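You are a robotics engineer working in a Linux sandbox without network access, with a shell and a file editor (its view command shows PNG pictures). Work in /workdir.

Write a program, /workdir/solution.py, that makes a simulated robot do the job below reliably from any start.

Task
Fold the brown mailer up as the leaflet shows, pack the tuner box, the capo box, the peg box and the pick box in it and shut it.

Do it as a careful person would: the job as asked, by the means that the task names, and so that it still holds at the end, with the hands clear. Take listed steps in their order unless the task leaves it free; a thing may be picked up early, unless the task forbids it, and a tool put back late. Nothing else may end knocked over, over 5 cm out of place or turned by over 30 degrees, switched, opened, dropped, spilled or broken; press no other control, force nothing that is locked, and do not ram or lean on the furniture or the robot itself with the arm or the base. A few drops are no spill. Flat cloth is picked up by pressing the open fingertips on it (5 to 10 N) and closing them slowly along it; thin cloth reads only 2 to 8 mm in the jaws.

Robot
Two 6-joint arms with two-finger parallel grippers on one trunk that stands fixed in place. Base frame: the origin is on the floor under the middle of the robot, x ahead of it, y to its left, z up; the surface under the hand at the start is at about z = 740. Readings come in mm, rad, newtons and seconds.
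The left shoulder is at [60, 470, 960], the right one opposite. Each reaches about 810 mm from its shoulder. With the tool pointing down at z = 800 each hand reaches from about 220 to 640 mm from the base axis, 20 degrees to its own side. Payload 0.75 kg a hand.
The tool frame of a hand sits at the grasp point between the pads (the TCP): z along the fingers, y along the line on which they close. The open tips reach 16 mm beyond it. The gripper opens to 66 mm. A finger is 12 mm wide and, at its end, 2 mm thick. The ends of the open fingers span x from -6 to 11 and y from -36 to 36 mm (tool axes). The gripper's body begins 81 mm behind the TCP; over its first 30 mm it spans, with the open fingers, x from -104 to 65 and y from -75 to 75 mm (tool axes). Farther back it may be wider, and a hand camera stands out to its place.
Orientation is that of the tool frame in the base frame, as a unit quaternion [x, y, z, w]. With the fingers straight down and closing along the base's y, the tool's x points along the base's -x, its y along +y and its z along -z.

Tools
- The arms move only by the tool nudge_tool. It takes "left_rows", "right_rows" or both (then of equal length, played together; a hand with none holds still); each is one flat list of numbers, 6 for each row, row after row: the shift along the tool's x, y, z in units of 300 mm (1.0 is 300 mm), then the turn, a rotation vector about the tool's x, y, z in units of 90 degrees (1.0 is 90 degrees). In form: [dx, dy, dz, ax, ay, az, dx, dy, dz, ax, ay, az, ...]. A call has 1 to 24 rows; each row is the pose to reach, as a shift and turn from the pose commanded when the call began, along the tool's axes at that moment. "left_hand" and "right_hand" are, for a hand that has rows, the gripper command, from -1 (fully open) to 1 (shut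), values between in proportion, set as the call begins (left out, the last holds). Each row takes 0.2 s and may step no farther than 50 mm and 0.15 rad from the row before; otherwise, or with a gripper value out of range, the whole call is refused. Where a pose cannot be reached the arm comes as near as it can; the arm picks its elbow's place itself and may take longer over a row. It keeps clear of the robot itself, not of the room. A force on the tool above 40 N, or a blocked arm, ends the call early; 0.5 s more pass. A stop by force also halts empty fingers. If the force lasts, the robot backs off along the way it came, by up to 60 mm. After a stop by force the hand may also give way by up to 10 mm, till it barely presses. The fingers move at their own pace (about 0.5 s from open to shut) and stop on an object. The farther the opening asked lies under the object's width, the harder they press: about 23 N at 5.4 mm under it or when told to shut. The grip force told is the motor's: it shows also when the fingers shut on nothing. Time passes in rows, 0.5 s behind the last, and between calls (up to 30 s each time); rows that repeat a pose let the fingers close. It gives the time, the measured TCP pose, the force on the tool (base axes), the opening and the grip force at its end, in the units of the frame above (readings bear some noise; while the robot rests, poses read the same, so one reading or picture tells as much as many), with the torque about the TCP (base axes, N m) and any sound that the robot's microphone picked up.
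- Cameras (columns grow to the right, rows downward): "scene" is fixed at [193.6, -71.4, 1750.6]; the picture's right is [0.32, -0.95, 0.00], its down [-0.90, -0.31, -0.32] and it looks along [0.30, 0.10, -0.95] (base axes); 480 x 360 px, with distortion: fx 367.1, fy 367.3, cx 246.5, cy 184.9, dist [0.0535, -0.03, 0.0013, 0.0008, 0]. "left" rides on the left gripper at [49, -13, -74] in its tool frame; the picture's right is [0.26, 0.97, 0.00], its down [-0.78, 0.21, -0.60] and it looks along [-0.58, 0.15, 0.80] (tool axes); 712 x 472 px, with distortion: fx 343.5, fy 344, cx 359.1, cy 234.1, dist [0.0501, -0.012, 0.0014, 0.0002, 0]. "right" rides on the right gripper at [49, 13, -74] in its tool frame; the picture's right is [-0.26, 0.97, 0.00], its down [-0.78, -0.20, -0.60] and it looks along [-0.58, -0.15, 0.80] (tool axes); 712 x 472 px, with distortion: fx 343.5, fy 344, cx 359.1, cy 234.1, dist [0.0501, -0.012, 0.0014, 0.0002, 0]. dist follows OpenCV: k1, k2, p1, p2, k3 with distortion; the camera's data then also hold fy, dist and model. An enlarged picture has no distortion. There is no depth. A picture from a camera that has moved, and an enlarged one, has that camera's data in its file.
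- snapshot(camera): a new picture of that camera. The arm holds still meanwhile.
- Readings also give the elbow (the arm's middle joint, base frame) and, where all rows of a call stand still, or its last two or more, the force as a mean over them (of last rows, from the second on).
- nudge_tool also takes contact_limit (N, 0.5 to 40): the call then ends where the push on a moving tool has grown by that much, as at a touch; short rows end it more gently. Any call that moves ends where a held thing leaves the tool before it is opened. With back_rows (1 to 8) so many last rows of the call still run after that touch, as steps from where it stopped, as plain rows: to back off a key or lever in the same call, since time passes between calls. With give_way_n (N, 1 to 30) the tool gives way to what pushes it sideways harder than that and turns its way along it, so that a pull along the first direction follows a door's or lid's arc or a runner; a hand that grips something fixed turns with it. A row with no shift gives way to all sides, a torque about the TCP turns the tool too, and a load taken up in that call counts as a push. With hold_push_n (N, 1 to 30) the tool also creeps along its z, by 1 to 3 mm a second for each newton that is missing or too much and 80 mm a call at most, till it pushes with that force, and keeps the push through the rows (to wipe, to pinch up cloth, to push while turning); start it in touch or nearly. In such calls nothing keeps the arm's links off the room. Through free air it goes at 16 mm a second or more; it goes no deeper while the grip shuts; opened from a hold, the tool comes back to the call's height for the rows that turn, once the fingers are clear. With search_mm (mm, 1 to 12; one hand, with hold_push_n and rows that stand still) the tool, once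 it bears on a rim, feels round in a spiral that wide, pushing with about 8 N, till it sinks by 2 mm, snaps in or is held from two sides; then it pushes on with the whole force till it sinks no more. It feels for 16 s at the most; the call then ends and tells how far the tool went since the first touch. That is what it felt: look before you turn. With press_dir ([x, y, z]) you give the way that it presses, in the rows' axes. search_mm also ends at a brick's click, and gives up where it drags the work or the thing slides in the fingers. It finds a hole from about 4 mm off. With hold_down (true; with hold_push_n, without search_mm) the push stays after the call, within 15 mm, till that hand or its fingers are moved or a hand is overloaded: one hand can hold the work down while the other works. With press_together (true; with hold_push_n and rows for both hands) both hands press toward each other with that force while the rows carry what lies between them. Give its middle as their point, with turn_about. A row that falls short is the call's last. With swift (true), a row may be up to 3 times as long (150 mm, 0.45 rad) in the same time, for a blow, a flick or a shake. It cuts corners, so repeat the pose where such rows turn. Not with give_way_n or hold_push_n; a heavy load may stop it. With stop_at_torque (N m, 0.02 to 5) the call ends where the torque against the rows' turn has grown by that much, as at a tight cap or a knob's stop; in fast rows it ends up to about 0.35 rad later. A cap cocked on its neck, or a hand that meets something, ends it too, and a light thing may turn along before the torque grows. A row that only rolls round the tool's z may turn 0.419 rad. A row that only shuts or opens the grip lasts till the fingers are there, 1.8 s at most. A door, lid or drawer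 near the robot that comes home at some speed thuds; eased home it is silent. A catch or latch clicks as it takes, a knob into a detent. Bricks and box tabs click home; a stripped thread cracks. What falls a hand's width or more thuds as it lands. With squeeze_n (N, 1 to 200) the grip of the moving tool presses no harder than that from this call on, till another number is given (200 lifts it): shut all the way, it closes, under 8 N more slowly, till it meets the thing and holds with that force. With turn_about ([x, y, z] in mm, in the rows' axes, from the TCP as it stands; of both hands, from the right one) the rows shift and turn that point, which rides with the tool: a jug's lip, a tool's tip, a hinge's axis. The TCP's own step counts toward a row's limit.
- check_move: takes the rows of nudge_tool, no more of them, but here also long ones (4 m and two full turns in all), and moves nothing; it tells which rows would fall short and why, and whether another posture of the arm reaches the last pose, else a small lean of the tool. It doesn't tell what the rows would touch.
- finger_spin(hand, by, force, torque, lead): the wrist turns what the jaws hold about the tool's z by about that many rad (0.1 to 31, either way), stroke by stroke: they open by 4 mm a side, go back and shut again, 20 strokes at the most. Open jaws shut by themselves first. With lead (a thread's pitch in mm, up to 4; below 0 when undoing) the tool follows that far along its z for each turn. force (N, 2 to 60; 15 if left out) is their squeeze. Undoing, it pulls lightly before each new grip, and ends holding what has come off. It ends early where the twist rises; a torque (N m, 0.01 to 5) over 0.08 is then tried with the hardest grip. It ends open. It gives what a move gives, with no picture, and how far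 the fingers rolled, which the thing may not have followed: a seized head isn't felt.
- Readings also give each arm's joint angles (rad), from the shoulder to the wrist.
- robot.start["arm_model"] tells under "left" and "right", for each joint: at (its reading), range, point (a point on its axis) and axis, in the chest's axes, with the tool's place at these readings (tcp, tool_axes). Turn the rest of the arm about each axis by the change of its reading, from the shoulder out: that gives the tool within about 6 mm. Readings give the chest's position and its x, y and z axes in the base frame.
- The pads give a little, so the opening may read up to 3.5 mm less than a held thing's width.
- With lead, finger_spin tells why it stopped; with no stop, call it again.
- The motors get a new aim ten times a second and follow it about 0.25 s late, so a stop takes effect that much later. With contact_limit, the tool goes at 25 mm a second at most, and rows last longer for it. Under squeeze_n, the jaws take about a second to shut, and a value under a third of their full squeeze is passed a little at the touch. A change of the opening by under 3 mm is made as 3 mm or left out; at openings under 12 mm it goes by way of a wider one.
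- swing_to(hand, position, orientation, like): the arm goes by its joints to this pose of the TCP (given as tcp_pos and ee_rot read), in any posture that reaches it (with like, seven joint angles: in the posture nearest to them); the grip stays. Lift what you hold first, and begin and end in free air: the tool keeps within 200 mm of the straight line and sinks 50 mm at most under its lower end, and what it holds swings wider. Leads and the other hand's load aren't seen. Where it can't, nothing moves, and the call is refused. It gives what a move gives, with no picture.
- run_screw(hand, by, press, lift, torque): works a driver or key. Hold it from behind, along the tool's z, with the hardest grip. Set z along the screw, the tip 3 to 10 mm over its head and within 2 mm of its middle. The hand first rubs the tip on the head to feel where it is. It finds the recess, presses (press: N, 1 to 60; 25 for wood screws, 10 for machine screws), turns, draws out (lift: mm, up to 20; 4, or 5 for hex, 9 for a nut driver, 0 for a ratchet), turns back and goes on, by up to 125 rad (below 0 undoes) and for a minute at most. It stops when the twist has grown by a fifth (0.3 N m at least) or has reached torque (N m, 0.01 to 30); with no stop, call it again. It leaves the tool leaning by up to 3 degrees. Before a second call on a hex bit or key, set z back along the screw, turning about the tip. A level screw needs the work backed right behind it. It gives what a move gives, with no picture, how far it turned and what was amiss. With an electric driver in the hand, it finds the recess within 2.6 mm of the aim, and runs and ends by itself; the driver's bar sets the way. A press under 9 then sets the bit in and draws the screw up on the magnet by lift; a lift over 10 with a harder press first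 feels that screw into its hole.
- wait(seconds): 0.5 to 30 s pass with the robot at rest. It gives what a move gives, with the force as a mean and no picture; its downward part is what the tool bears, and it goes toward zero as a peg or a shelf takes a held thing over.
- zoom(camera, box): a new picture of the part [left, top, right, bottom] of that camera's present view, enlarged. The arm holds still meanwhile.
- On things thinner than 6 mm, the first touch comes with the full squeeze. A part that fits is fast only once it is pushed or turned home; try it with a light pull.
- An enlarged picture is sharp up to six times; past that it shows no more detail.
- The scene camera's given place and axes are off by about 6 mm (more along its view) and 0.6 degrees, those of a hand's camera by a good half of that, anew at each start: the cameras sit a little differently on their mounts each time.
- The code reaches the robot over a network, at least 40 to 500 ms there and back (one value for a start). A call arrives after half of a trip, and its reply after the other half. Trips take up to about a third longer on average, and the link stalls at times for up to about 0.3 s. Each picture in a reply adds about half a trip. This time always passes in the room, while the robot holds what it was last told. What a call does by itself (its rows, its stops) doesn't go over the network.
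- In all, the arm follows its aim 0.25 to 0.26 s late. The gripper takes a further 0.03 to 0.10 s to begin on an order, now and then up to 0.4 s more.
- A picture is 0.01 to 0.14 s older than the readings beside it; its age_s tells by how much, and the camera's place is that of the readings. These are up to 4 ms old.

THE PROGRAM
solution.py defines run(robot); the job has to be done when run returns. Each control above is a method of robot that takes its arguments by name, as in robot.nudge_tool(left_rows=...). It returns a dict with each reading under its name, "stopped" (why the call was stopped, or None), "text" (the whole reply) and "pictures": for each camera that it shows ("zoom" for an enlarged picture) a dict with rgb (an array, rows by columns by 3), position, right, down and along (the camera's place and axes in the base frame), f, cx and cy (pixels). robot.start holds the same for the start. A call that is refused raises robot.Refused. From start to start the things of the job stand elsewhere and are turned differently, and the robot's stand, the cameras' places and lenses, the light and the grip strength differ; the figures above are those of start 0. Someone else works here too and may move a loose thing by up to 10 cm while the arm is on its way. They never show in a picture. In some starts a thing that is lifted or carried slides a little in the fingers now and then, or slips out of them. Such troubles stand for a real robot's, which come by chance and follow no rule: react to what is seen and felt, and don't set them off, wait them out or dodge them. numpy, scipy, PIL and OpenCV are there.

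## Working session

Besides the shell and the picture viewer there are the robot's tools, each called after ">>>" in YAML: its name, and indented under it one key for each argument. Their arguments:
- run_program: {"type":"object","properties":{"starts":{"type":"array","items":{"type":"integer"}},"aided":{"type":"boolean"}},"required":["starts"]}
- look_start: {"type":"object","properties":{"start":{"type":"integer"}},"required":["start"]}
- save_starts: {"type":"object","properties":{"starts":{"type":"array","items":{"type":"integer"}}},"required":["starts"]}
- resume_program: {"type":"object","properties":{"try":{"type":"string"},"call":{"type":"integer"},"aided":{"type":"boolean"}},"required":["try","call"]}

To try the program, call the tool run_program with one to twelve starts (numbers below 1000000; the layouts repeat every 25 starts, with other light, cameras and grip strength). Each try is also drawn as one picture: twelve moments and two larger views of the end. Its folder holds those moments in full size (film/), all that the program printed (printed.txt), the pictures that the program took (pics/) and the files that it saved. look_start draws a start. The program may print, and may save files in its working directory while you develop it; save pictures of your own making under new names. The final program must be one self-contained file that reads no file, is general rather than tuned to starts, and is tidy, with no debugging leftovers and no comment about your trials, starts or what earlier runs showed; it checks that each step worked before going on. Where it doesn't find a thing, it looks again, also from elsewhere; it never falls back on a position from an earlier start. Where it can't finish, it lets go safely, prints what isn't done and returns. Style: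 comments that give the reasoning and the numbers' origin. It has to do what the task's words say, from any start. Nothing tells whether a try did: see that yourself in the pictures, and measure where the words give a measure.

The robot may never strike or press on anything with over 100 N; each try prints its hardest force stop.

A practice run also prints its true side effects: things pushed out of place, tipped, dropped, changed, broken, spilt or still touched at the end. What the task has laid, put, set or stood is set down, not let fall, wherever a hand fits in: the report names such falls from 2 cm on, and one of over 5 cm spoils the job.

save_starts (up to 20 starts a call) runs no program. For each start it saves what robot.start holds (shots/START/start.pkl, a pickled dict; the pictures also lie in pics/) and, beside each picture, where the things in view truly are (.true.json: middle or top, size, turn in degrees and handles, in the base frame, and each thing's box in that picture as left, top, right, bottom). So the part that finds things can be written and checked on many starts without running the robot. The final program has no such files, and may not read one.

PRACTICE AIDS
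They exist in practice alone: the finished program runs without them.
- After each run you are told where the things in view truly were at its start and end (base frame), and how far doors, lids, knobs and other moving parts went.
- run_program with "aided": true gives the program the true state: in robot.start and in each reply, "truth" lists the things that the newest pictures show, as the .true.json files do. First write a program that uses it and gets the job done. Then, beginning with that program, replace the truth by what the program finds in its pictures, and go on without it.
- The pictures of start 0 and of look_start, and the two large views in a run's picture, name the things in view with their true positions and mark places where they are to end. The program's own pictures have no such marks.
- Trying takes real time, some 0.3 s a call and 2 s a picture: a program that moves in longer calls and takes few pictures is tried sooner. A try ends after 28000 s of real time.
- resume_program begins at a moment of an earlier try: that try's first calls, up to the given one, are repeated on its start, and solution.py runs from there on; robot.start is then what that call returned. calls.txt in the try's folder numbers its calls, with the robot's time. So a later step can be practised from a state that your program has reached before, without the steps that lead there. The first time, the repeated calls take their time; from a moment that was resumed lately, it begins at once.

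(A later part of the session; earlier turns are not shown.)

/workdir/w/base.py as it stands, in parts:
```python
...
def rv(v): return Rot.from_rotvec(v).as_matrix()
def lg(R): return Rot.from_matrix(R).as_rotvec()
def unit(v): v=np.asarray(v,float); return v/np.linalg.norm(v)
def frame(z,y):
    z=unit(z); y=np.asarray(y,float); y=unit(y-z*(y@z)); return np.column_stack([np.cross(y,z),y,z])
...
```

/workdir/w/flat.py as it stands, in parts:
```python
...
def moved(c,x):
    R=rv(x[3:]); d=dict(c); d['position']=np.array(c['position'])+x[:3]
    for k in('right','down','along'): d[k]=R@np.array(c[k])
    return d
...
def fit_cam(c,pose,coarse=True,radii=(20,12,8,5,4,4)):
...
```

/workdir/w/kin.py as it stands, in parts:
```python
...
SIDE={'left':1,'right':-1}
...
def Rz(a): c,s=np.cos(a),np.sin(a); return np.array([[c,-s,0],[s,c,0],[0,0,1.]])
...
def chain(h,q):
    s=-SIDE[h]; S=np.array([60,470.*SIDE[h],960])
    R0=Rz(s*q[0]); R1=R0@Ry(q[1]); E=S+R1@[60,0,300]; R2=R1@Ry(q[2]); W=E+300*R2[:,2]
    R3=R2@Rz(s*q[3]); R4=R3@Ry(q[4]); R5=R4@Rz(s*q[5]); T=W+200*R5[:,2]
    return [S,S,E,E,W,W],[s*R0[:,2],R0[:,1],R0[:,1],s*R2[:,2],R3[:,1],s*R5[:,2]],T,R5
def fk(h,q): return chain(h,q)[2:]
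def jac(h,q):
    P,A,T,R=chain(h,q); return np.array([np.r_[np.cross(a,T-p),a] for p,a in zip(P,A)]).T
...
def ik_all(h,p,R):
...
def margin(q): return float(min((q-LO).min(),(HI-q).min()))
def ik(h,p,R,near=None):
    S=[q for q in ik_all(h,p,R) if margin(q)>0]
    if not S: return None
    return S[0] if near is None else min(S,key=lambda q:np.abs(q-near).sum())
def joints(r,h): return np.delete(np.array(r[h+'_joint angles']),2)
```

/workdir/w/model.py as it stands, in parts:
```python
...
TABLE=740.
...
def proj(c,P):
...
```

View /workdir/w/a.png

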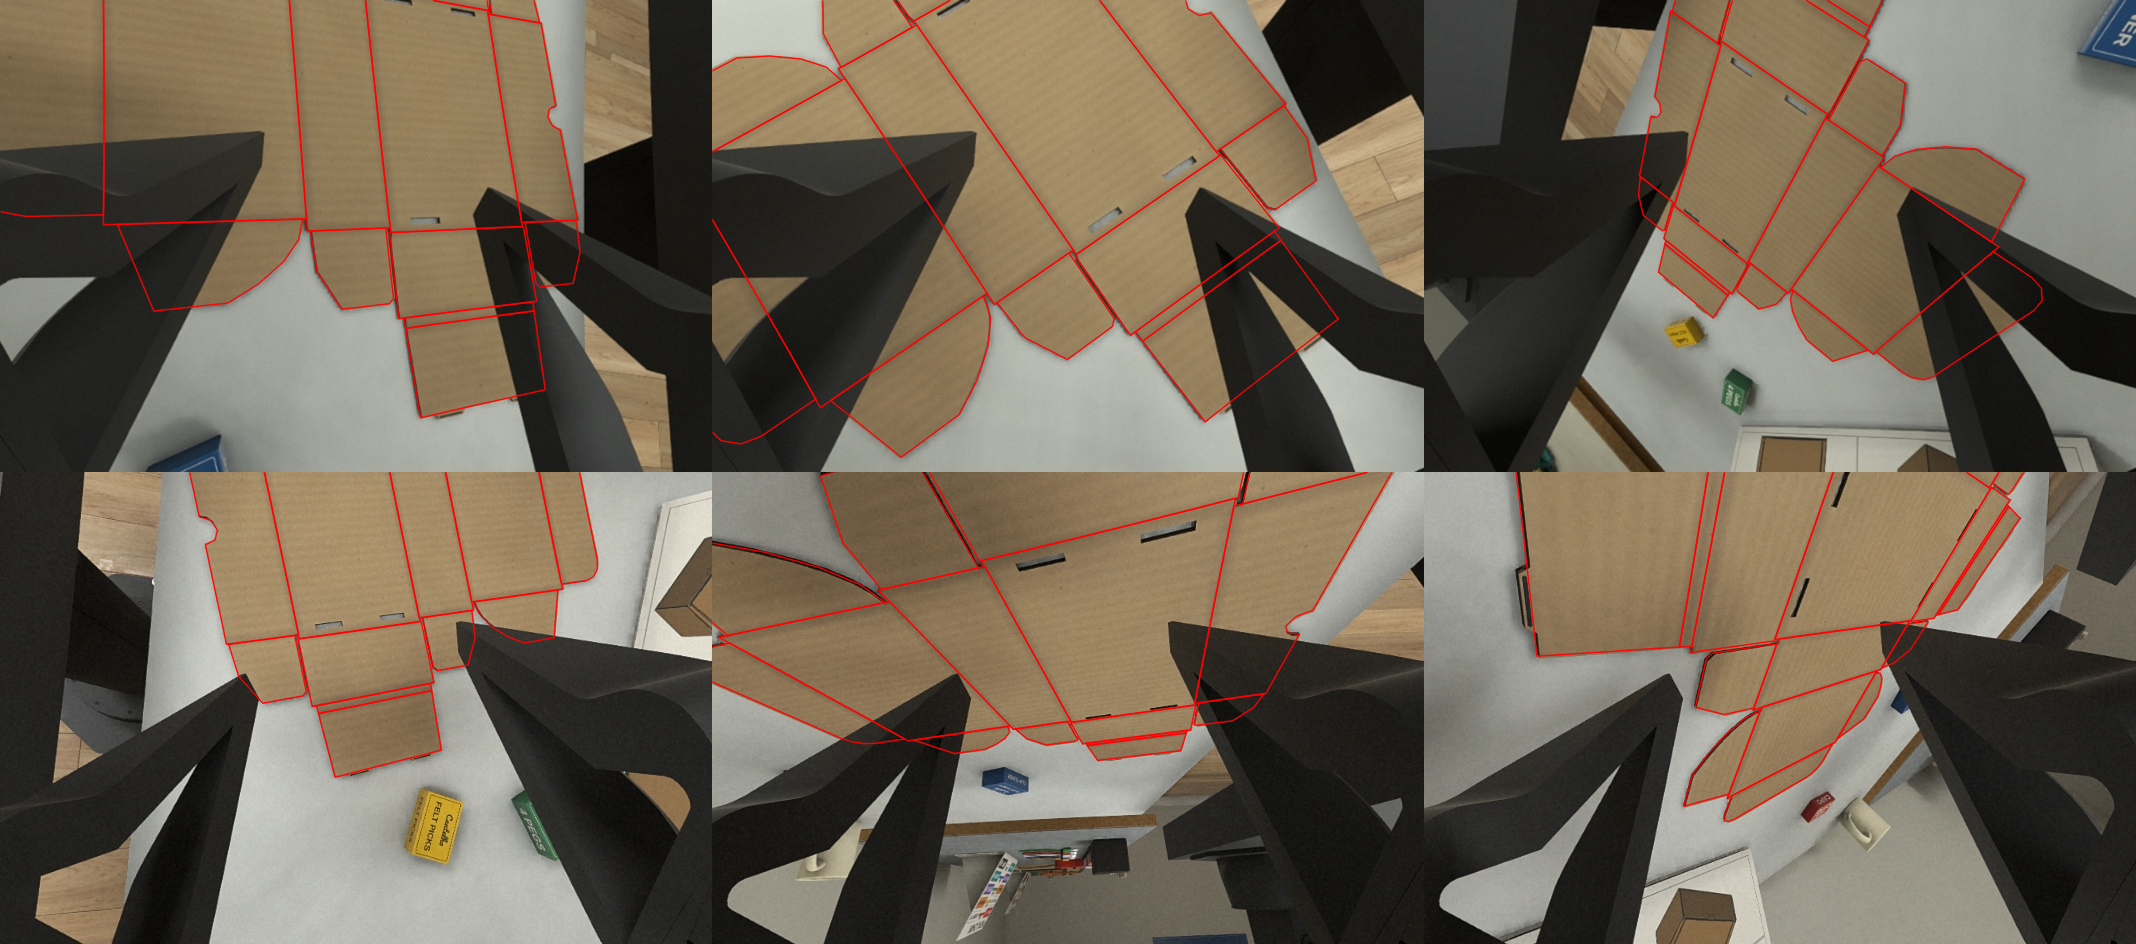

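```bash
cd /workdir; cat > w/t2.py <<'E'
import sys; sys.path.insert(0,'w')
from flat import *; from kin import *; from base import Rot; import pickle
np.set_printoptions(precision=2,suppress=True,linewidth=200)
out=pickle.load(open('w/fits.pkl','rb'))
def grav(h,q):
    P,A,T,R=chain(h,q); S,E,W=P[0],P[2],P[4]
    pts=[((S+E)/2+.2*(E-S),.8,1),(E+(W-E)*.35,.32,2),(E+(W-E)*.8,.41,3),(W+R[:,2]*40,.12,4),(W+R@[-12,0,100],.65,5)]
    return np.array([sum(np.cross(p-P[j],[0,0,-9.81*m/1000])@A[j] for p,m,l in pts if l>=j) for j in range(6)])
for mode in (0,1,2,3):
  print('mode',mode)
  for st in out:
    rows=[];ys=[];raw=[]
    for h,r,d,I in out[st][1:]:
        if I['ok'].sum()<100 or np.median(abs(I['e']))>.3: continue
        q=joints(r,h); P,A,T,R=chain(h,q); c=np.array(r['pictures'][h]['position'])
        J=np.array([np.r_[np.cross(a,c-p),a] for p,a in zip(P,A)]).T; g=grav(h,q)
        Mo=np.zeros((6,6)); Mo[:3,:3]=R; Mo[3:,3:]=R
        C=np.array([*out[st][0][:2],740]); B=np.array([[1,0,0,0,0,0],[0,1,0,0,0,0],np.r_[np.cross([0,0,1],c-C),0,0,1]]).T
        X=np.hstack([J,Mo,J*g*(mode in(1,3)),J*np.tanh(g/.05)*(mode>=2)]); k=h=='right'
        Z=np.zeros((6,51)); Z[:,24*k:24*k+24]=X; Z[:,48:]=B
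        L=np.linalg.cholesky(np.linalg.inv(np.linalg.inv(I['H'])*.25+np.diag([.3**2]*3+[.001**2]*3)))
        rows.append(L.T@Z); ys.append(L.T@I['x']); raw.append((h,Z,I['x'],T-c,q))
    sig=np.r_[np.tile(np.r_[[.05]*6,[2.5]*3,[.005]*3,[.02]*6,[.02]*6],2),.4,.4,.003]
    A=np.vstack(rows+[np.diag(1/sig)]); y=np.r_[np.concatenate(ys),np.zeros(51)]
    x=np.linalg.lstsq(A,y,rcond=None)[0]
    E=np.array([(v-Z@x) for h,Z,v,t,q in raw]); ET=np.array([e[:3]+np.cross(e[3:],r[3]) for e,r in zip(E,raw)])
    print(st,len(raw),'chi',np.mean((A@x-y)**2).round(2),'tip rms',ET.std(0),'rot',np.degrees(E[:,3:].std(0)))
    if mode in(1,3):
      for k in (0,24): print('   off',np.degrees(x[k:k+6]),'mount',x[k+6:k+9],np.degrees(x[k+9:k+12]),'sag',np.degrees(x[k+13:k+17]),'play',np.degrees(x[k+19:k+24]))
E
python3 w/t2.py
```

```text
mode 0
0 31 chi 1.17 tip rms [0.38 0.36 0.32] rot [0.09 0.08 0.06]
1 23 chi 2.21 tip rms [0.52 0.67 0.44] rot [0.14 0.1  0.08]
3 25 chi 2.23 tip rms [0.57 0.41 0.5 ] rot [0.09 0.14 0.08]
mode 1
0 31 chi 1.1 tip rms [0.38 0.36 0.32] rot [0.08 0.08 0.05]
   off [-0.22 -0.27  0.3   2.05 -1.36 -5.52] mount [-1.88 -3.89 -0.52] [-0.07  0.15  0.1 ] sag [ 0.    0.01  0.26 -0.25] play [-0.  0. -0. -0. -0.]
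   off [-0.77  0.22 -0.27  0.58  1.91  0.31] mount [ 5.38  3.77 -3.5 ] [-0.09 -0.12 -0.02] sag [-0.01 -0.    0.01 -0.12] play [ 0. -0. -0. -0.  0.]
1 23 chi 2.02 tip rms [0.59 0.63 0.46] rot [0.12 0.1  0.07]
   off [ 0.43  0.22 -0.24 -1.56  1.78 -1.48] mount [ 0.76 -2.68 -1.76] [0.21 0.21 0.04] sag [ 0.01 -0.03 -0.33  0.82] play [ 0.  0. -0. -0.  0.]
   off [ 0.44  0.36 -0.42 -0.43  0.99 -0.45] mount [-1.16 -0.57  3.95] [-0.16  0.4  -0.  ] sag [-0.02  0.02 -0.12  0.04] play [0. 0. 0. 0. 0.]
3 25 chi 1.73 tip rms [0.42 0.33 0.48] rot [0.06 0.14 0.08]
   off [ 0.03  0.38 -0.77 -1.01  0.68 -2.57] mount [ 3.93 -3.16 -3.9 ] [-0.46 -0.17  0.05] sag [-0.    0.14 -0.04  0.45] play [ 0. -0.  0.  0.  0.]
   off [-1.56 -0.39  0.62  5.78 -0.73  0.13] mount [ 0.11 -0.01 -0.55] [-0.33 -0.35  0.  ] sag [ 0.02 -0.21  0.63 -0.28] play [ 0.  0.  0. -0.  0.]
mode 2
0 31 chi 1.14 tip rms [0.38 0.36 0.32] rot [0.09 0.08 0.06]
1 23 chi 2.1 tip rms [0.56 0.65 0.46] rot [0.13 0.1  0.07]
3 25 chi 2.0 tip rms [0.49 0.36 0.52] rot [0.07 0.15 0.07]
mode 3
0 31 chi 1.09 tip rms [0.38 0.37 0.31] rot [0.08 0.08 0.05]
   off [-0.21 -0.23  0.26  2.05 -1.36 -5.51] mount [-1.87 -3.88 -0.53] [-0.07  0.15  0.1 ] sag [ 0.    0.01  0.4  -0.31] play [-0.04  0.04 -0.05  0.02 -0.06]
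   off [-0.77  0.19 -0.23  0.59  1.91  0.31] mount [ 5.37  3.77 -3.48] [-0.09 -0.12 -0.02] sag [-0.01 -0.01 -0.02 -0.06] play [ 0.03 -0.04  0.02 -0.01 -0.01]
1 23 chi 2.0 tip rms [0.6  0.64 0.45] rot [0.12 0.1  0.07]
   off [ 0.43  0.2  -0.22 -1.55  1.78 -1.5 ] mount [ 0.74 -2.67 -1.76] [0.2  0.21 0.04] sag [ 0.   -0.03 -0.42  0.78] play [ 0.03 -0.04  0.04  0.01  0.14]
   off [ 0.43  0.32 -0.37 -0.43  1.   -0.45] mount [-1.17 -0.58  3.95] [-0.16  0.41 -0.  ] sag [-0.02  0.02 -0.12 -0.16] play [ 0.05 -0.06  0.    0.05  0.04]
3 25 chi 1.67 tip rms [0.43 0.33 0.47] rot [0.06 0.13 0.08]
   off [ 0.04  0.32 -0.66 -1.02  0.67 -2.57] mount [ 3.9  -3.2  -3.84] [-0.45 -0.17  0.05] sag [-0.    0.13  0.03  0.63] play [ 0.05 -0.11 -0.02 -0.04  0.02]
   off [-1.57 -0.35  0.54  5.78 -0.75  0.12] mount [ 0.03  0.01 -0.56] [-0.33 -0.38  0.  ] sag [ 0.02 -0.2   1.09  0.2 ] play [-0.06  0.09 -0.15 -0.12 -0.03]
```

```bash
cd /workdir
cat > w/rig.py <<'E'
import numpy as np, pickle, os, time
from base import rv,lg,unit,frame,Rot
from kin import *
from flat import *
Z=np.array([0,0,1.])
def axes(c): return np.column_stack([c['right'],c['down'],c['along']])
class Arm:
    def __init__(s,h,start):
        s.h=h; s.s=SIDE[h]; s.dq=np.zeros(6); s.read(start); s.cmd=fk(h,s.q); s.qc=s.q.copy()
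        c=start['pictures'][h]; p,R=fk(h,s.q)
        s.told=(R.T@(c['position']-p),Rot.from_matrix(R.T@axes(c)).as_matrix()); s.dm=np.zeros(6)
    def read(s,r):
        h=s.h; q=joints(r,h); p=np.array(r[h+'_tcp_pos']); R=Rot.from_quat(r[h+'_ee_rot']).as_matrix()
        for _ in range(2):
            P,Q=fk(h,q); J=jac(h,q); w=np.array([1,1,1,100,100,100.]); A=np.vstack([J*w[:,None],np.eye(6)*30])
            q=q+np.linalg.lstsq(A,np.r_[np.r_[p-P,lg(R@Q.T)]*w,np.zeros(6)],rcond=None)[0]
        s.q=q; s.force=np.array(r[h+'_wrist_force']); s.width=r[h+'_width']; s.torque=np.array(r[h+'_ft_torque'])
    def pose(s): return fk(s.h,s.q+s.dq)
    def aim(s): return fk(s.h,s.qc+s.dq)
    def camera(s,c,q=None,x=None):
        x=np.r_[s.dq,s.dm] if x is None else x
        p,R=fk(s.h,(s.q if q is None else q)+x[:6]); A=R@rv(x[9:])@s.told[1]
        return dict(c,position=p+R@(s.told[0]+x[6:9]),right=A[:,0],down=A[:,1],along=A[:,2])
    def solve(s,p,R,near):
        q=ik(s.h,p,R,near+s.dq)
        if q is None or margin(q-s.dq)<0: raise ValueError(f'{s.h} cannot reach {np.round(p)} {np.round(R[:,2],2)} {np.round(ik_all(s.h,p,R),2)}')
        return q-s.dq
class Rig:
    def __init__(s,robot,start=None):
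        s.r=robot; start=start or robot.start; s.arm={h:Arm(h,start) for h in SIDE}; s.L,s.R=s.arm['left'],s.arm['right']; s.last=start; s.log=[]; s.n=0
        s.dscene=np.zeros(6)
    def take(s,r):
        s.last=r; s.n+=1
        for a in s.arm.values(): a.read(r)
        return r
    def play(s,Q,**kw):
        """Q: hand -> list of joint vectors, one a row."""
        n=max(len(v) for v in Q.values())
        for i in range(0,n,24):
            for h in Q:
                a=s.arm[h]; p0,R0=fk(h,a.qc); qs=[Q[h][min(k,len(Q[h])-1)] for k in range(i,min(n,i+24))]
                kw[h+'_rows']=[float(x) for p,R in (fk(h,q) for q in qs) for x in np.r_[R0.T@(p-p0)/300,lg(R0.T@R)/(np.pi/2)]]
                a.qc=qs[-1].copy(); a.rows=qs
            r=s.take(s.r.nudge_tool(**kw)); kw.pop('left_hand',0); kw.pop('right_hand',0)
            s.log.append({h:(s.arm[h].qc.copy(),s.arm[h].q.copy(),s.arm[h].force,len(qs)) for h in Q})
            if r['stopped'] or 'out of reach' in r['text']:
                print('STOP',r['stopped'],[l for l in r['text'].split('\n') if 'out of reach' in l])
                for h in Q: s.arm[h].qc=s.arm[h].q.copy()
                return r
        return r
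    def move(s,step=12,turn=.08,hold=0,**kw):
        W={h:kw.pop(h) for h in SIDE if h in kw}; W={h:w for h,w in W.items() if w is not None}
        cur={h:s.arm[h].aim() for h in W}; Q={h:[] for h in W}; near={h:s.arm[h].qc for h in W}
        for k in range(max(len(w) for w in W.values())):
            goal={h:w[min(k,len(w)-1)] for h,w in W.items()}; goal={h:(np.asarray(p,float),cur[h][1] if R is None else R) for h,(p,R) in goal.items()}
            n=max(1,*[int(np.ceil(max(np.linalg.norm(goal[h][0]-cur[h][0])/step,np.linalg.norm(lg(cur[h][1].T@goal[h][1]))/turn)-1e-6)) for h in W])
            for h in W:
                (p,R),(P,S)=cur[h],goal[h]; w=lg(R.T@S)
                for i in range(1,n+1):
                    near[h]=s.arm[h].solve(p+(P-p)*i/n,R@rv(w*i/n),near[h]); Q[h].append(near[h])
            cur=goal
        for h in Q: Q[h]+=[Q[h][-1]]*hold
        return s.play(Q,**kw)
    def swing(s,**kw):
        """Joint-space move to true poses."""
        G={h:s.arm[h].solve(*kw.pop(h),np.array([0,0,0,0,1.5,0])) for h in SIDE if h in kw}
        for n in range(2,200):
            Q={h:[s.arm[h].qc+(G[h]-s.arm[h].qc)*i/n for i in range(n+1)] for h in G}
            P=[[fk(h,q) for q in Q[h]] for h in Q]
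            if all(np.linalg.norm(a[0]-b[0])<40 and np.linalg.norm(lg(a[1].T@b[1]))<.14 for L in P for a,b in zip(L,L[1:])): break
        return s.play({h:Q[h][1:] for h in Q},**kw)
    def settle(s,h,p,tol=.8,tries=3,mask=(1,1,1)):
        a=s.arm[h]
        for _ in range(tries):
            e=(p-a.pose()[0])*mask
            if np.linalg.norm(e)<tol: break
            s.move(**{h:[(a.aim()[0]+e,None)]})
    def grip(s,h,w,rows=3,**kw):
        return s.play({h:[s.arm[h].qc]*rows},**{h+'_hand':float(np.clip(1-w/33,-1,1))},**kw)
    def look(s,cam,box=None):
        r=s.r.snapshot(camera=cam) if box is None else s.r.zoom(camera=cam,box=[int(v) for v in box]); s.n+=1
        c=r['pictures'][cam if box is None else 'zoom']; s.seen=r.get('truth')
        return moved(c,s.dscene) if cam=='scene' else s.arm[cam].camera(c)
    def park(s):
        D=frame(-Z,[0,1,0]); s.swing(left=([300,380,1000],D),right=([300,-380,1000],D),left_hand=-1,right_hand=-1)
    def calibrate(s,pose):
        C=np.array([pose[0]+20,pose[1],TABLE]); shots=[]; x=np.zeros(27)
        sig=np.r_[np.tile(np.r_[.02,.01,.015,.05,.04,.05,[3.]*3,[.005]*3],2),8,8,.02]
        def pred(x,h,q,c): k=12*(h=='right'); return s.arm[h].camera(c,q,x[k:k+12])
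        for h,a in s.arm.items():
            for lean,roll,dist,v in (((0,.35),0,330,60),((-.1,.5),1.5,280,30),((-.5,.9),-1.3,260,60),((.3,1.),.4,260,20),((-.6,.1),2.4,260,110),((.3,.3),-1.2,280,110)):
                R=frame([-lean[0],-a.s*lean[1],-1],[0,1,0])@Rz(a.s*roll); cam=C+[0,a.s*v,0]-dist*(R@unit([-.35,0,.93]))
                cam[0]=max(cam[0],270); p=cam-R@a.told[0]
                while ik(h,p,R) is None or ik(h,p,R)[2]<.6: p=p+[-3,10*a.s,0]
                s.swing(**{h:(p,R)}); c=s.look(h); shots.append((h,a.q.copy(),c))
            s.park()
        fits=[]
        for h,q,c in shots:
            d,I=fit_cam(c,pose); cov=np.linalg.inv(I['H'])*.25+np.diag([.3**2]*3+[.001**2]*3)
            print(h,I['ok'].sum(),np.round(np.median(abs(I['e'])),2),end='; ')
            if I['ok'].sum()>60 and np.median(abs(I['e']))<.4: fits.append((h,q,c,d,np.linalg.cholesky(np.linalg.inv(cov)).T))
        def res(x):
            T=Rz(x[26]); o=np.array([*pose[:2],0]); out=[x/sig]
            for h,q,c,d,W in fits:
                m=pred(x,h,q,c); out.append(W@np.r_[m['position']-(T@(d['position']-o)+o+[x[24],x[25],0]),lg(axes(m)@(T@axes(d)).T)])
            return np.concatenate(out)
        from scipy.optimize import least_squares
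        o=least_squares(res,x,x_scale=sig,loss='soft_l1',f_scale=3); x=o.x
        print('\ncal rms',np.sqrt(np.mean(o.fun[27:]**2)).round(2),np.round(x[24:],3))
        for k,a in ((0,s.L),(12,s.R)):
            a.dq,a.dm=x[k:k+6],x[k+6:k+12]; print(np.round(np.degrees(a.dq),2),np.round(a.dm[:3],1))
        return np.array(pose)+x[24:]
    def save(s,name,**extra):
        r=s.r; s.r=None; pickle.dump((s,extra),open(name,'wb')); s.r=r
E
cat > w/dev.py <<'E'
from rig import *
np.set_printoptions(precision=1,suppress=True,linewidth=200)
SH={'front wall':'front','back wall':'back','lid':'lid','left outer wall':'outL','right outer wall':'outR','left wall top':'topL','right wall top':'topR','left inner wall':'inL','right inner wall':'inR','left front ear':'earFL','right front ear':'earFR','left back ear':'earBL','right back ear':'earBR','left lid wing':'wingL','right lid wing':'wingR'}
def tr(T):
    ang={SH.get(t['name'][13:],t['name'][13:]):t['now'] for t in T if 'now' in t}
    m=[t for t in T if t['name']=='brown mailer']
    return ang,(m[0] if m else None)
def tpose(T):
    m=tr(T)[1]; return np.array([*m['centre'][:2],np.radians(m['yaw']+90)])
def tell(T):
    a,m=tr(T); return ' '.join(f'{k}={v:.0f}' for k,v in sorted(a.items()) if abs(v)>.6)+(f" @{m['centre']} {m['yaw']+90:.0f} tilt {m['tilt']}" if m else '')
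def begin(robot):
    key='/workdir/w/cache/cal_%.1f_%.1f.pkl'%tuple(robot.start['pictures']['scene']['position'][:2]); os.makedirs('/workdir/w/cache',exist_ok=True)
    g=Rig(robot); g.park()
    if os.path.exists(key):
        pose,d=pickle.load(open(key,'rb'))
        for h in SIDE: g.arm[h].dq,g.arm[h].dm=d[h]
    else:
        pose=g.calibrate(tpose(robot.start['truth'])); pickle.dump((pose,{h:(a.dq,a.dm) for h,a in g.arm.items()}),open(key,'wb'))
    return g,pose
TIP=np.array([2.5,0,16.])
class Fr:
    def __init__(s,pose): s.pose=pose; s.R=Rz(pose[2]); s.o=np.array([pose[0],pose[1],TABLE]); s.U,s.V=s.R[:,0],s.R[:,1]
    def __call__(s,u,v,z): return s.o+s.R@[u,v,z]
    def inv(s,p): return s.R.T@(p-s.o)
def at(p,R,off=TIP): return (np.asarray(p,float)-R@off,R)
def show(g,h,M,tag='',off=TIP):
    a=g.arm[h]; p,R=a.pose(); P,S=a.aim()
    print(f"{g.n:3d} {tag} {h[0]} tip",M.inv(p+R@off),'lag',M.R.T@(P+S@off-p-R@off),'F',M.R.T@a.force,'w',a.width,tell(g.last.get('truth',[])))
def zoomat(g,p,r=130):
    c=g.scene0; uv=proj(c,p); k=r*c['f']/np.linalg.norm(p-c['position'])
    return g.look('scene',[max(0,uv[0]-k*4/3),max(0,uv[1]-k),min(480,uv[0]+k*4/3),min(360,uv[1]+k)])
E
cat > solution.py <<'E'
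import sys,os
sys.path.insert(0,'/workdir/w')
from dev import *
def run(robot):
    g,pose=begin(robot); g.scene0=robot.start['pictures']['scene']; M=Fr(pose); U,V=M.U,M.V; print(pose*[1,1,57.3])
    D=frame(-Z+.3*V,V)
    g.swing(right=at(M(0,-30,60),D),right_hand=1); show(g,'right',M)
    for z in (20,8,5,2,-1,-5,-10,-15):
        g.move(right=[at(M(0,-30,z),D)]); show(g,'right',M)
    th=np.radians(33); H=frame(-V*np.cos(th)-Z*np.sin(th),-Z); o=np.array([2.5,34,16])
    print(ik('left',*at(M(0,230,40),H,o)))
    g.swing(left=at(M(0,230,120),H,o)); show(g,'left',M,off=o)
    for z in (20,8,4,1,-2):
        g.move(left=[at(M(0,225,z),H,o)]); show(g,'left',M,off=o)
    g.look('left')
    for v in (218,213,208,203,195,185):
        g.move(left=[at(M(0,v,-2),H,o)],step=4); show(g,'left',M,off=o)
    g.look('left'); zoomat(g,M(0,150,0))
    g.save('st.pkl',pose=pose)
E
```

```text
(no output)
```

>>> run_program:
  starts: [18]
  aided: true

```text
start 18: the program ran to its end; ended at 97 s after 53 calls; force stops 0; side effects: starter box is still touched; starter box left inner is still touched; picture: runs/007_start18/film.png
truly, at the start (base frame, mm): brown mailer middle [335.0, 63.0, 741.0], turned -85.0 degrees; tuner box middle [410.0, 318.0, 750.0], turned -73.0 degrees; brown mailer inside top [339.0, 63.0, 743.0], turned -85.0 degrees; capo box middle [515.0, 324.0, 749.0], turned -103.0 degrees; peg box middle [667.0, -271.0, 750.0], turned -94.0 degrees; pick box middle [432.0, -187.0, 749.0], turned -87.0 degrees; brown mailer left lid wing middle [491.0, 181.0, 741.0], turned to 0.0 degrees (shut 90.0, open 0.0); brown mailer left back ear middle [406.0, 185.0, 741.0], turned to 0.0 degrees (shut 90.0, open 0.0); brown mailer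 right wall top middle [349.0, -90.0, 741.0], turned to 0.0 degrees (shut 90.0, open 0.0); brown mailer right inner wall middle [352.0, -121.0, 741.0], turned to 0.0 degrees (shut 90.0, open 0.0); brown mailer right outer wall middle [346.0, -59.0, 741.0], turned to -0.0 degrees (shut 90.0, open 0.0); brown mailer left inner wall middle [317.0, 247.0, 741.0], turned to 0.0 degrees (shut 90.0, open 0.0); brown mailer right front ear middle [263.0, -59.0, 741.0], turned to -0.0 degrees (shut 90.0, open 0.0); brown mailer left wall top middle [320.0, 216.0, 741.0], turned to 0.0 degrees (shut 90.0, open 0.0); brown mailer right back ear middle [428.0, -43.0, 741.0], turned to 0.0 degrees (shut 90.0, open 0.0); brown mailer left outer wall middle [323.0, 184.0, 741.0], turned to -0.0 degrees (shut 90.0, open 0.0)
truly, at the end (base frame, mm): brown mailer middle [348.0, 56.0, 741.0], turned -85.0 degrees; tuner box middle [410.0, 318.0, 750.0], turned -73.0 degrees; brown mailer inside top [352.0, 56.0, 743.0], turned -85.0 degrees; capo box middle [515.0, 324.0, 749.0], turned -103.0 degrees; peg box middle [667.0, -271.0, 750.0], turned -94.0 degrees; pick box middle [432.0, -187.0, 749.0], turned -87.0 degrees; brown mailer left inner wall middle [333.0, 241.0, 742.0], turned to 0.2 degrees (shut 90.0, open 0.0); brown mailer left wall top middle [336.0, 209.0, 742.0], turned to 0.2 degrees (shut 90.0, open 0.0); brown mailer back wall middle [432.0, 63.0, 742.0], turned to 0.1 degrees (shut 90.0, open 0.0); brown mailer left outer wall middle [338.0, 178.0, 742.0], turned to 0.0 degrees (shut 90.0, open 0.0); brown mailer front wall middle [265.0, 49.0, 742.0], turned to 0.2 degrees (shut 90.0, open 0.0); brown mailer right outer wall middle [358.0, -66.0, 742.0],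 turned to 0.9 degrees (shut 90.0, open 0.0); brown mailer right back ear middle [440.0, -51.0, 742.0], turned to 0.2 degrees (shut 90.0, open 0.0); brown mailer right front ear middle [275.0, -65.0, 742.0], turned to 0.2 degrees (shut 90.0, open 0.0); brown mailer right wall top middle [360.0, -97.0, 742.0], turned to -0.0 degrees (shut 90.0, open 0.0); brown mailer left back ear middle [421.0, 176.0, 742.0], turned to 0.1 degrees (shut 90.0, open 0.0)
truly, parts that move: brown mailer left lid wing turns from 90 (shut) to 0 (open) degrees: 0 at the start, 0 to 0 on the way, 0 at the end; brown mailer left back ear turns from 90 (shut) to 0 (open) degrees: 0 at the start, 0 to 0.1 on the way, 0.1 at the end; brown mailer right wall top turns from 90 (shut) to 0 (open) degrees: 0 at the start, 0 to 0 on the way, -0 at the end; brown mailer right inner wall turns from 90 (shut) to 0 (open) degrees: 0 at the start, 0 to 0 on the way, -0 at the end; brown mailer right outer wall turns from 90 (shut) to 0 (open) degrees: -0 at the start, -0 to 0.9 on the way, 0.9 at the end; brown mailer left inner wall turns from 90 (shut) to 0 (open) degrees: 0 at the start, 0 to 0.2 on the way, 0.2 at the end; brown mailer right front ear turns from 90 (shut) to 0 (open) degrees: -0 at the start, -0 to 0.2 on the way, 0.2 at the end; brown mailer left wall top turns from 90 (shut) to 0 (open) degrees: 0 at the start, -0.1 to 0.2 on the way, 0.2 at the end

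cal rms 2.26 [1.5 2.9 0. ]
[ 0.2  0.2  0.1 -1.4 -0.4  1.9] [-3.2  2.7  2. ]
[ 1.3  0.1 -0.3 -1.3 -2.2  2.9] [1.5 2.9 2.6]
[336.5  65.9   5.7]
 30  r tip [ -3.4 -32.1  61.2] lag [ 3.4  2.1 -1.2] F [-6.7 -7.7  1.7] w 0.0  @[335.0, 63.0, 741.0] 5 tilt 0
 31  r tip [  0.1 -28.5  25.3] lag [-0.1 -1.5 -5.3] F [-1.6 -1.7  2.4] w 0.0  @[335.0, 63.0, 741.0] 5 tilt 0
 32  r tip [  0.8 -28.2  13.7] lag [-0.8 -1.8 -5.7] F [-1.4 -0.6  3.7] w 0.0  @[335.0, 63.0, 741.0] 5 tilt 0
 33  r tip [ -0.1 -29.4   8.1] lag [ 0.1 -0.6 -3.1] F [-4.9 -4.9  2.8] w 0.0  @[335.0, 63.0, 741.0] 5 tilt 0
 34  r tip [  0.  -29.    6.3] lag [-0.  -1.  -4.3] F [-3.3 -4.8  2.7] w 0.0  @[335.0, 63.0, 741.0] 5 tilt 0
 35  r tip [  0.7 -28.8   3.9] lag [-0.7 -1.2 -4.9] F [-3.  -2.9  3.1] w 0.0  @[335.0, 63.0, 741.0] 5 tilt 0
 36  r tip [  1.2 -28.3   3.1] lag [-1.2 -1.7 -8.1] F [-4.4 -5.8  7.2] w 0.0  @[335.0, 63.0, 741.0] 5 tilt 0
 37  r tip [  2.  -27.3   2.9] lag [ -2.   -2.7 -12.9] F [-6.9 -8.5 12.8] w 0.0  @[335.0, 65.0, 741.0] 5 tilt 0
 38  r tip [  3.8 -25.    2.9] lag [ -3.8  -5.  -17.9] F [ -8.5 -10.6  18.3] w 0.0  @[337.0, 67.0, 741.0] 5 tilt 0
[ 0.1  0.4  2.5  1.6  1.  -1.3]
 39  l tip [  2.2 227.6 123.4] lag [-2.2  2.4 -3.4] F [ 3.5 -0.9  1.3] w 65.9  @[337.0, 68.0, 741.0] 5 tilt 0
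 40  l tip [  1.  224.4  23.4] lag [-1.   0.6 -3.4] F [-1.4  2.   2.6] w 65.9  @[337.0, 68.0, 741.0] 5 tilt 0
 41  l tip [  0.1 224.6  12.3] lag [-0.1  0.4 -4.3] F [-4.   0.6  4.7] w 65.9  @[337.0, 68.0, 741.0] 5 tilt 0
 42  l tip [  0.1 224.7   7.9] lag [-0.1  0.3 -3.9] F [-4.5  1.3  4.8] w 65.9  @[337.0, 68.0, 741.0] 5 tilt 0
 43  l tip [  1.1 224.7   4.3] lag [-1.1  0.3 -3.3] F [-3.3  1.7  5.4] w 65.9  @[338.0, 68.0, 741.0] 5 tilt 0
 44  l tip [  0.7 224.3   1.2] lag [-0.7  0.7 -3.2] F [-3.9  0.1  5.1] w 65.9  @[338.0, 68.0, 741.0] 5 tilt 0
 46  l tip [  1.4 217.3   1.1] lag [-1.4  0.7 -3.1] F [-3.6  1.3  3.8] w 65.9  @[338.0, 68.0, 741.0] 5 tilt 0
 47  l tip [  1.9 216.1   0.8] lag [-1.9 -3.1 -2.8] F [-4.3  7.6  6.9] w 65.9  @[338.0, 68.0, 741.0] 5 tilt 0
 48  l tip [  3.6 215.4   0.8] lag [-3.6 -7.4 -2.8] F [-7.3 14.6 12.2] w 65.9  @[338.0, 68.0, 741.0] 5 tilt 0
 49  l tip [  7.3 214.5  -0.1] lag [ -7.3 -11.5  -1.9] F [-4.8 15.7  8.7] w 65.9  @[340.0, 66.0, 741.0] 5 tilt 0
 50  l tip [ 12.4 210.1   0.1] lag [-12.4 -15.1  -2.1] F [-5.  19.3 12.3] w 65.9  @[343.0, 62.0, 741.0] 4 tilt 0
 51  l tip [ 15.6 203.6  -0.1] lag [-15.6 -18.6  -1.9] F [-4.2 21.  11.8] w 65.9 outR=1 @[348.0, 56.0, 741.0] 5 tilt 0
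```

```bash
cd /workdir
python3 - <<'E'
s=open('w/rig.py').read()
s=s.replace("""        for a in s.arm.values(): a.read(r)
        return r""","""        for a in s.arm.values(): a.read(r)
        return r
    def note(s): s.hist[s.last['t']]={h:a.qc.copy() for h,a in s.arm.items()},s.n""")
s=s.replace("s.log=[]; s.n=0","s.log=[]; s.n=0; s.hist={}")
s=s.replace("""s.arm[h].qc=s.arm[h].q.copy()
                return r""","""s.arm[h].qc=s.arm[h].q.copy()
                s.note(); return r
            s.note()""")
open('w/rig.py','w').write(s)
E
cat >> w/dev.py <<'E'
def resume(robot,run):
    g,extra=pickle.load(open(f'/workdir/runs/{run}/st.pkl','rb')); g.r=robot
    t=min(g.hist,key=lambda t:abs(t-robot.start['t'])); qc,n=g.hist[t]; g.hist={k:v for k,v in g.hist.items() if k<=t}
    g.take(robot.start); g.n=n
    for h in qc: g.arm[h].qc=qc[h]
    return g,extra['pose']
def harness(body,run=None):
    def go(robot):
        if run: g,pose=resume(robot,run)
        else: g,pose=begin(robot); g.scene0=robot.start['pictures']['scene']
        try: body(g,Fr(pose))
        finally: g.save('st.pkl',pose=pose)
    return go
E
cat > solution.py <<'E'
import sys,os
sys.path.insert(0,'/workdir/w')
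from dev import *
def body(g,M):
    U,V=M.U,M.V
    D=frame(-Z+.3*V,V)
    g.swing(right=at(M(0,-30,60),D),right_hand=1)
    g.move(right=[at(M(0,-30,-9),D)]); show(g,'right',M)
    th=np.radians(33); H=frame(-V*np.cos(th)-Z*np.sin(th),-Z); o=np.array([2.5,34,16])
    g.swing(left=at(M(0,230,120),H,o))
    g.move(left=[at(M(0,225,-2),H,o)]); show(g,'left',M,off=o)
    for v,z in ((213,-2),(211,3),(210,6),(209,10),(207,15),(200,25)):
        g.move(left=[at(M(0,v,z),H,o)],step=4); show(g,'left',M,off=o)
    g.look('left'); zoomat(g,M(0,150,0))
run=harness(body)
E
```

```text
(no output)
```

>>> run_program:
  starts: [18]
  aided: true

```text
start 18: the program ran to its end; ended at 23 s after 13 calls; force stops 0; side effects: starter box is still touched; starter box left inner is still touched; picture: runs/008_start18/film.png
truly, at the start (base frame, mm): brown mailer middle [335.0, 63.0, 741.0], turned -85.0 degrees; tuner box middle [410.0, 318.0, 750.0], turned -73.0 degrees; brown mailer inside top [339.0, 63.0, 743.0], turned -85.0 degrees; capo box middle [515.0, 324.0, 749.0], turned -103.0 degrees; peg box middle [667.0, -271.0, 750.0], turned -94.0 degrees; pick box middle [432.0, -187.0, 749.0], turned -87.0 degrees; brown mailer left lid wing middle [491.0, 181.0, 741.0], turned to 0.0 degrees (shut 90.0, open 0.0); brown mailer left back ear middle [406.0, 185.0, 741.0], turned to 0.0 degrees (shut 90.0, open 0.0); brown mailer right wall top middle [349.0, -90.0, 741.0], turned to 0.0 degrees (shut 90.0, open 0.0); brown mailer right inner wall middle [352.0, -121.0, 741.0], turned to 0.0 degrees (shut 90.0, open 0.0); brown mailer right outer wall middle [346.0, -59.0, 741.0], turned to -0.0 degrees (shut 90.0, open 0.0); brown mailer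 left inner wall middle [317.0, 247.0, 741.0], turned to 0.0 degrees (shut 90.0, open 0.0); brown mailer right front ear middle [263.0, -59.0, 741.0], turned to -0.0 degrees (shut 90.0, open 0.0); brown mailer left wall top middle [320.0, 216.0, 741.0], turned to 0.0 degrees (shut 90.0, open 0.0); brown mailer right back ear middle [428.0, -43.0, 741.0], turned to 0.0 degrees (shut 90.0, open 0.0); brown mailer left outer wall middle [323.0, 184.0, 741.0], turned to -0.0 degrees (shut 90.0, open 0.0)
truly, at the end (base frame, mm): brown mailer middle [339.0, 64.0, 741.0], turned -85.0 degrees; tuner box middle [410.0, 318.0, 750.0], turned -73.0 degrees; brown mailer inside top [343.0, 64.0, 743.0], turned -85.0 degrees; capo box middle [515.0, 324.0, 749.0], turned -103.0 degrees; peg box middle [667.0, -271.0, 750.0], turned -94.0 degrees; pick box middle [432.0, -187.0, 749.0], turned -87.0 degrees; brown mailer left inner wall middle [324.0, 246.0, 753.0], turned to 10.7 degrees (shut 90.0, open 0.0); brown mailer left wall top middle [326.0, 217.0, 742.0], turned to 10.3 degrees (shut 90.0, open 0.0); brown mailer back wall middle [422.0, 70.0, 742.0], turned to 0.0 degrees (shut 90.0, open 0.0); brown mailer right outer wall middle [348.0, -58.0, 742.0], turned to 0.4 degrees (shut 90.0, open 0.0); brown mailer front wall middle [255.0, 57.0, 742.0], turned to 0.1 degrees (shut 90.0, open 0.0); brown mailer left outer wall middle [329.0, 185.0, 741.0], turned to -0.0 degrees (shut 90.0, open 0.0); brown mailer right back ear middle [430.0, -44.0, 742.0], turned to 0.0 degrees (shut 90.0, open 0.0); brown mailer right front ear middle [265.0, -57.0, 742.0], turned to 0.0 degrees (shut 90.0, open 0.0); brown mailer right wall top middle [351.0, -90.0, 742.0], turned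 to -0.0 degrees (shut 90.0, open 0.0); brown mailer left back ear middle [412.0, 184.0, 742.0], turned to 0.0 degrees (shut 90.0, open 0.0)
truly, parts that move: brown mailer left lid wing turns from 90 (shut) to 0 (open) degrees: 0 at the start, 0 to 0 on the way, 0 at the end; brown mailer left back ear turns from 90 (shut) to 0 (open) degrees: 0 at the start, 0 to 0 on the way, 0 at the end; brown mailer right wall top turns from 90 (shut) to 0 (open) degrees: 0 at the start, 0 to 0 on the way, -0 at the end; brown mailer right inner wall turns from 90 (shut) to 0 (open) degrees: 0 at the start, 0 to 0 on the way, -0 at the end; brown mailer right outer wall turns from 90 (shut) to 0 (open) degrees: -0 at the start, -0 to 0.4 on the way, 0.4 at the end; brown mailer left inner wall turns from 90 (shut) to 0 (open) degrees: 0 at the start, 0 to 10.7 on the way, 10.7 at the end; brown mailer right front ear turns from 90 (shut) to 0 (open) degrees: -0 at the start, -0 to -0 on the way, 0 at the end; brown mailer left wall top turns from 90 (shut) to 0 (open) degrees: 0 at the start, 0 to 10.3 on the way, 10.3 at the end
  3  r tip [  2.1 -27.9   2.7] lag [ -2.1  -2.1 -11.7] F [-6.3 -8.9 16. ] w 0.0  @[336.0, 64.0, 741.0] 5 tilt 0
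  5  l tip [  2.3 223.5   0.5] lag [-2.3  1.5 -2.5] F [-2.3  2.1  2.4] w 65.9  @[336.0, 65.0, 741.0] 5 tilt 0
  6  l tip [  2.4 214.   -0.2] lag [-2.4 -1.  -1.8] F [-2.8  3.8  3.5] w 65.9  @[336.0, 66.0, 741.0] 5 tilt 0
  7  l tip [  2.4 214.   -0.1] lag [-2.4 -3.   3.1] F [ 0.5  3.1 -7. ] w 65.9  @[336.0, 66.0, 741.0] 5 tilt 0
  8  l tip [  3.5 213.8   2.5] lag [-3.5 -3.8  3.5] F [ 2.1  4.6 -8.7] w 65.9  @[336.0, 66.0, 741.0] 5 tilt 0
  9  l tip [  4.6 213.4   6.5] lag [-4.6 -4.4  3.5] F [ 0.7  6.5 -8.2] w 65.9 inL=2 outL=1 topL=2 @[337.0, 65.0, 741.0] 5 tilt 0
 10  l tip [  6.1 212.4  11.9] lag [-6.1 -5.4  3.1] F [ 2.7  6.6 -7.8] w 65.9 inL=4 outL=1 topL=4 @[337.0, 65.0, 741.0] 5 tilt 0
 11  l tip [  8.3 207.8  21.9] lag [-8.3 -7.8  3.1] F [ 2.9  8.9 -6.2] w 65.9 inL=11 topL=10 @[339.0, 64.0, 741.0] 5 tilt 0
```

```bash
cd /workdir; cat > solution.py <<'E'
import sys,os
sys.path.insert(0,'/workdir/w')
from dev import *
def body(g,M):
    M=Fr(M.pose+[3,0,0]); U,V=M.U,M.V
    th=np.radians(33); H=frame(-V*np.cos(th)-Z*np.sin(th),-Z); o=np.array([2.5,34,16])
    def arc(a,r=116): a=np.radians(a); return at(M(0,93.3+r*np.cos(a),1.3+r*np.sin(a)),H,o)
    def mv(*w,**k): g.move(left=list(w),step=6,**k); show(g,'left',M,off=o)
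    mv(arc(20,112)); mv(arc(30,112));
    mv(arc(30,130)); mv(arc(10,135)); g.look('left'); zoomat(g,M(0,150,0)); print(tell(g.seen))
    mv(arc(2,130)); mv(arc(2,90)); 
    for a in (20,45,60):
        mv(arc(a,90)); mv(arc(3,90)); zoomat(g,M(0,150,0)); print(tell(g.seen))
run=harness(body,'008_start18')
E
```

```text
(no output)
```

>>> resume_program:
  try: "runs/008_start18"
  call: 11
  aided: true

```text
start 18: the program ran to its end; ended at 52 s after 17 calls; force stops 0; side effects: starter box is still touched; picture: runs/009_start18/film.png
truly, at the start (base frame, mm): brown mailer middle [335.0, 63.0, 741.0], turned -85.0 degrees; tuner box middle [410.0, 318.0, 750.0], turned -73.0 degrees; brown mailer inside top [339.0, 63.0, 743.0], turned -85.0 degrees; capo box middle [515.0, 324.0, 749.0], turned -103.0 degrees; peg box middle [667.0, -271.0, 750.0], turned -94.0 degrees; pick box middle [432.0, -187.0, 749.0], turned -87.0 degrees; brown mailer left lid wing middle [491.0, 181.0, 741.0], turned to 0.0 degrees (shut 90.0, open 0.0); brown mailer left back ear middle [406.0, 185.0, 741.0], turned to 0.0 degrees (shut 90.0, open 0.0); brown mailer right wall top middle [349.0, -90.0, 741.0], turned to 0.0 degrees (shut 90.0, open 0.0); brown mailer right inner wall middle [352.0, -121.0, 741.0], turned to 0.0 degrees (shut 90.0, open 0.0); brown mailer right outer wall middle [346.0, -59.0, 741.0], turned to -0.0 degrees (shut 90.0, open 0.0); brown mailer left inner wall middle [317.0, 247.0, 741.0], turned to 0.0 degrees (shut 90.0, open 0.0); brown mailer right front ear middle [263.0, -59.0, 741.0], turned to -0.0 degrees (shut 90.0, open 0.0); brown mailer left wall top middle [320.0, 216.0, 741.0], turned to 0.0 degrees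 (shut 90.0, open 0.0); brown mailer right back ear middle [428.0, -43.0, 741.0], turned to 0.0 degrees (shut 90.0, open 0.0); brown mailer left outer wall middle [323.0, 184.0, 741.0], turned to -0.0 degrees (shut 90.0, open 0.0)
truly, at the end (base frame, mm): brown mailer middle [339.0, 64.0, 741.0], turned -85.0 degrees; tuner box middle [410.0, 318.0, 750.0], turned -73.0 degrees; brown mailer inside top [343.0, 65.0, 743.0], turned -85.0 degrees; capo box middle [515.0, 324.0, 749.0], turned -103.0 degrees; peg box middle [667.0, -271.0, 750.0], turned -94.0 degrees; pick box middle [432.0, -187.0, 749.0], turned -87.0 degrees; brown mailer left inner wall middle [324.0, 249.0, 743.0], turned to -0.4 degrees (shut 90.0, open 0.0); brown mailer left wall top middle [326.0, 218.0, 742.0], turned to 0.3 degrees (shut 90.0, open 0.0); brown mailer left outer wall middle [329.0, 186.0, 742.0], turned to 0.9 degrees (shut 90.0, open 0.0); brown mailer back wall middle [423.0, 71.0, 741.0], turned to 0.0 degrees (shut 90.0, open 0.0); brown mailer right outer wall middle [349.0, -57.0, 742.0], turned to 0.3 degrees (shut 90.0, open 0.0); brown mailer front wall middle [255.0, 58.0, 742.0], turned to 0.1 degrees (shut 90.0, open 0.0); brown mailer left back ear middle [412.0, 185.0, 742.0], turned to 0.0 degrees (shut 90.0, open 0.0); brown mailer right back ear middle [431.0, -43.0, 742.0], turned to 0.0 degrees (shut 90.0, open 0.0); brown mailer left front ear middle [247.0, 172.0, 742.0], turned to 0.0 degrees (shut 90.0, open 0.0); brown mailer right front ear middle [266.0, -56.0, 742.0], turned to 0.0 degrees (shut 90.0, open 0.0)
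truly, parts that move: brown mailer left lid wing turns from 90 (shut) to 0 (open) degrees: 0 at the start, 0 to 0 on the way, 0 at the end; brown mailer left back ear turns from 90 (shut) to 0 (open) degrees: 0 at the start, 0 to 0 on the way, 0 at the end; brown mailer right wall top turns from 90 (shut) to 0 (open) degrees: 0 at the start, 0 to 0 on the way, -0 at the end; brown mailer right inner wall turns from 90 (shut) to 0 (open) degrees: 0 at the start, 0 to 0 on the way, -0 at the end; brown mailer right outer wall turns from 90 (shut) to 0 (open) degrees: -0 at the start, -0 to 0.4 on the way, 0.3 at the end; brown mailer left inner wall turns from 90 (shut) to 0 (open) degrees: 0 at the start, -0.4 to 14.4 on the way, -0.4 at the end; brown mailer right front ear turns from 90 (shut) to 0 (open) degrees: -0 at the start, -0 to -0 on the way, 0 at the end; brown mailer left wall top turns from 90 (shut) to 0 (open) degrees: 0 at the start, 0 to 15.1 on the way, 0.3 at the end
 12  l tip [  5.3 202.5  37.5] lag [-5.3 -4.   2.1] F [ 2.3  3.9 -5.4] w 65.9 inL=13 outL=5 topL=14 @[339.0, 64.0, 741.0] 5 tilt 0
 13  l tip [  5.2 194.3  55.1] lag [-5.2 -4.   2.2] F [ 1.7  3.6 -6.3] w 65.9 inL=14 outL=14 topL=15 @[339.0, 64.0, 741.0] 5 tilt 0
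 14  l tip [  3.1 203.4  64.7] lag [-3.1  2.5  1.6] F [ 4.9 -2.3 -6.6] w 65.9 outL=1 @[339.0, 64.0, 741.0] 5 tilt 0
 15  l tip [  3.7 223.3  27.4] lag [-3.7  3.  -2.6] F [-0.2 -0.6  3.5] w 65.9 outL=1 @[339.0, 64.0, 741.0] 5 tilt 0
outL=1 @[339.0, 64.0, 741.0] 5 tilt 0
 18  l tip [  0.8 221.8   8.5] lag [-0.8  1.4 -2.7] F [-4.8  1.7  3.7] w 65.9 outL=1 @[339.0, 64.0, 741.0] 5 tilt 0
 19  l tip [  1.6 182.    8.4] lag [-1.6  1.2 -4. ] F [-4.4  1.4  4.8] w 65.9 outL=1 @[339.0, 64.0, 741.0] 5 tilt 0
 20  l tip [  4.1 176.5  31. ] lag [-4.1  1.4  1.1] F [ 4.8 -0.5 -7.9] w 65.9 outL=1 @[339.0, 64.0, 741.0] 5 tilt 0
 21  l tip [ -0.1 181.2   9.1] lag [ 0.1  2.  -3.1] F [-3.7  1.2  4.7] w 65.9 outL=1 @[339.0, 64.0, 741.0] 5 tilt 0
outL=1 @[339.0, 64.0, 741.0] 5 tilt 0
 23  l tip [ -1.6 157.9  60.9] lag [ 1.6 -1.   4. ] F [-0.5  1.1 -6.1] w 65.9 outL=1 @[339.0, 64.0, 741.0] 5 tilt 0
 24  l tip [  1.2 180.9   8.4] lag [-1.2  2.3 -2.3] F [-1.5 -0.1  4.3] w 65.9 outL=1 @[339.0, 64.0, 741.0] 5 tilt 0
outL=1 @[339.0, 64.0, 741.0] 5 tilt 0
 26  l tip [ -2.  140.8  74.1] lag [ 2.  -2.5  5.1] F [-0.2  1.4 -5.9] w 65.9 outL=1 @[339.0, 64.0, 741.0] 5 tilt 0
 27  l tip [  5.2 179.6  10.4] lag [-5.2  3.6 -4.3] F [ 2.7 -0.2  3.3] w 65.9 outL=1 @[339.0, 64.0, 741.0] 5 tilt 0
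outL=1 @[339.0, 64.0, 741.0] 5 tilt 0
```

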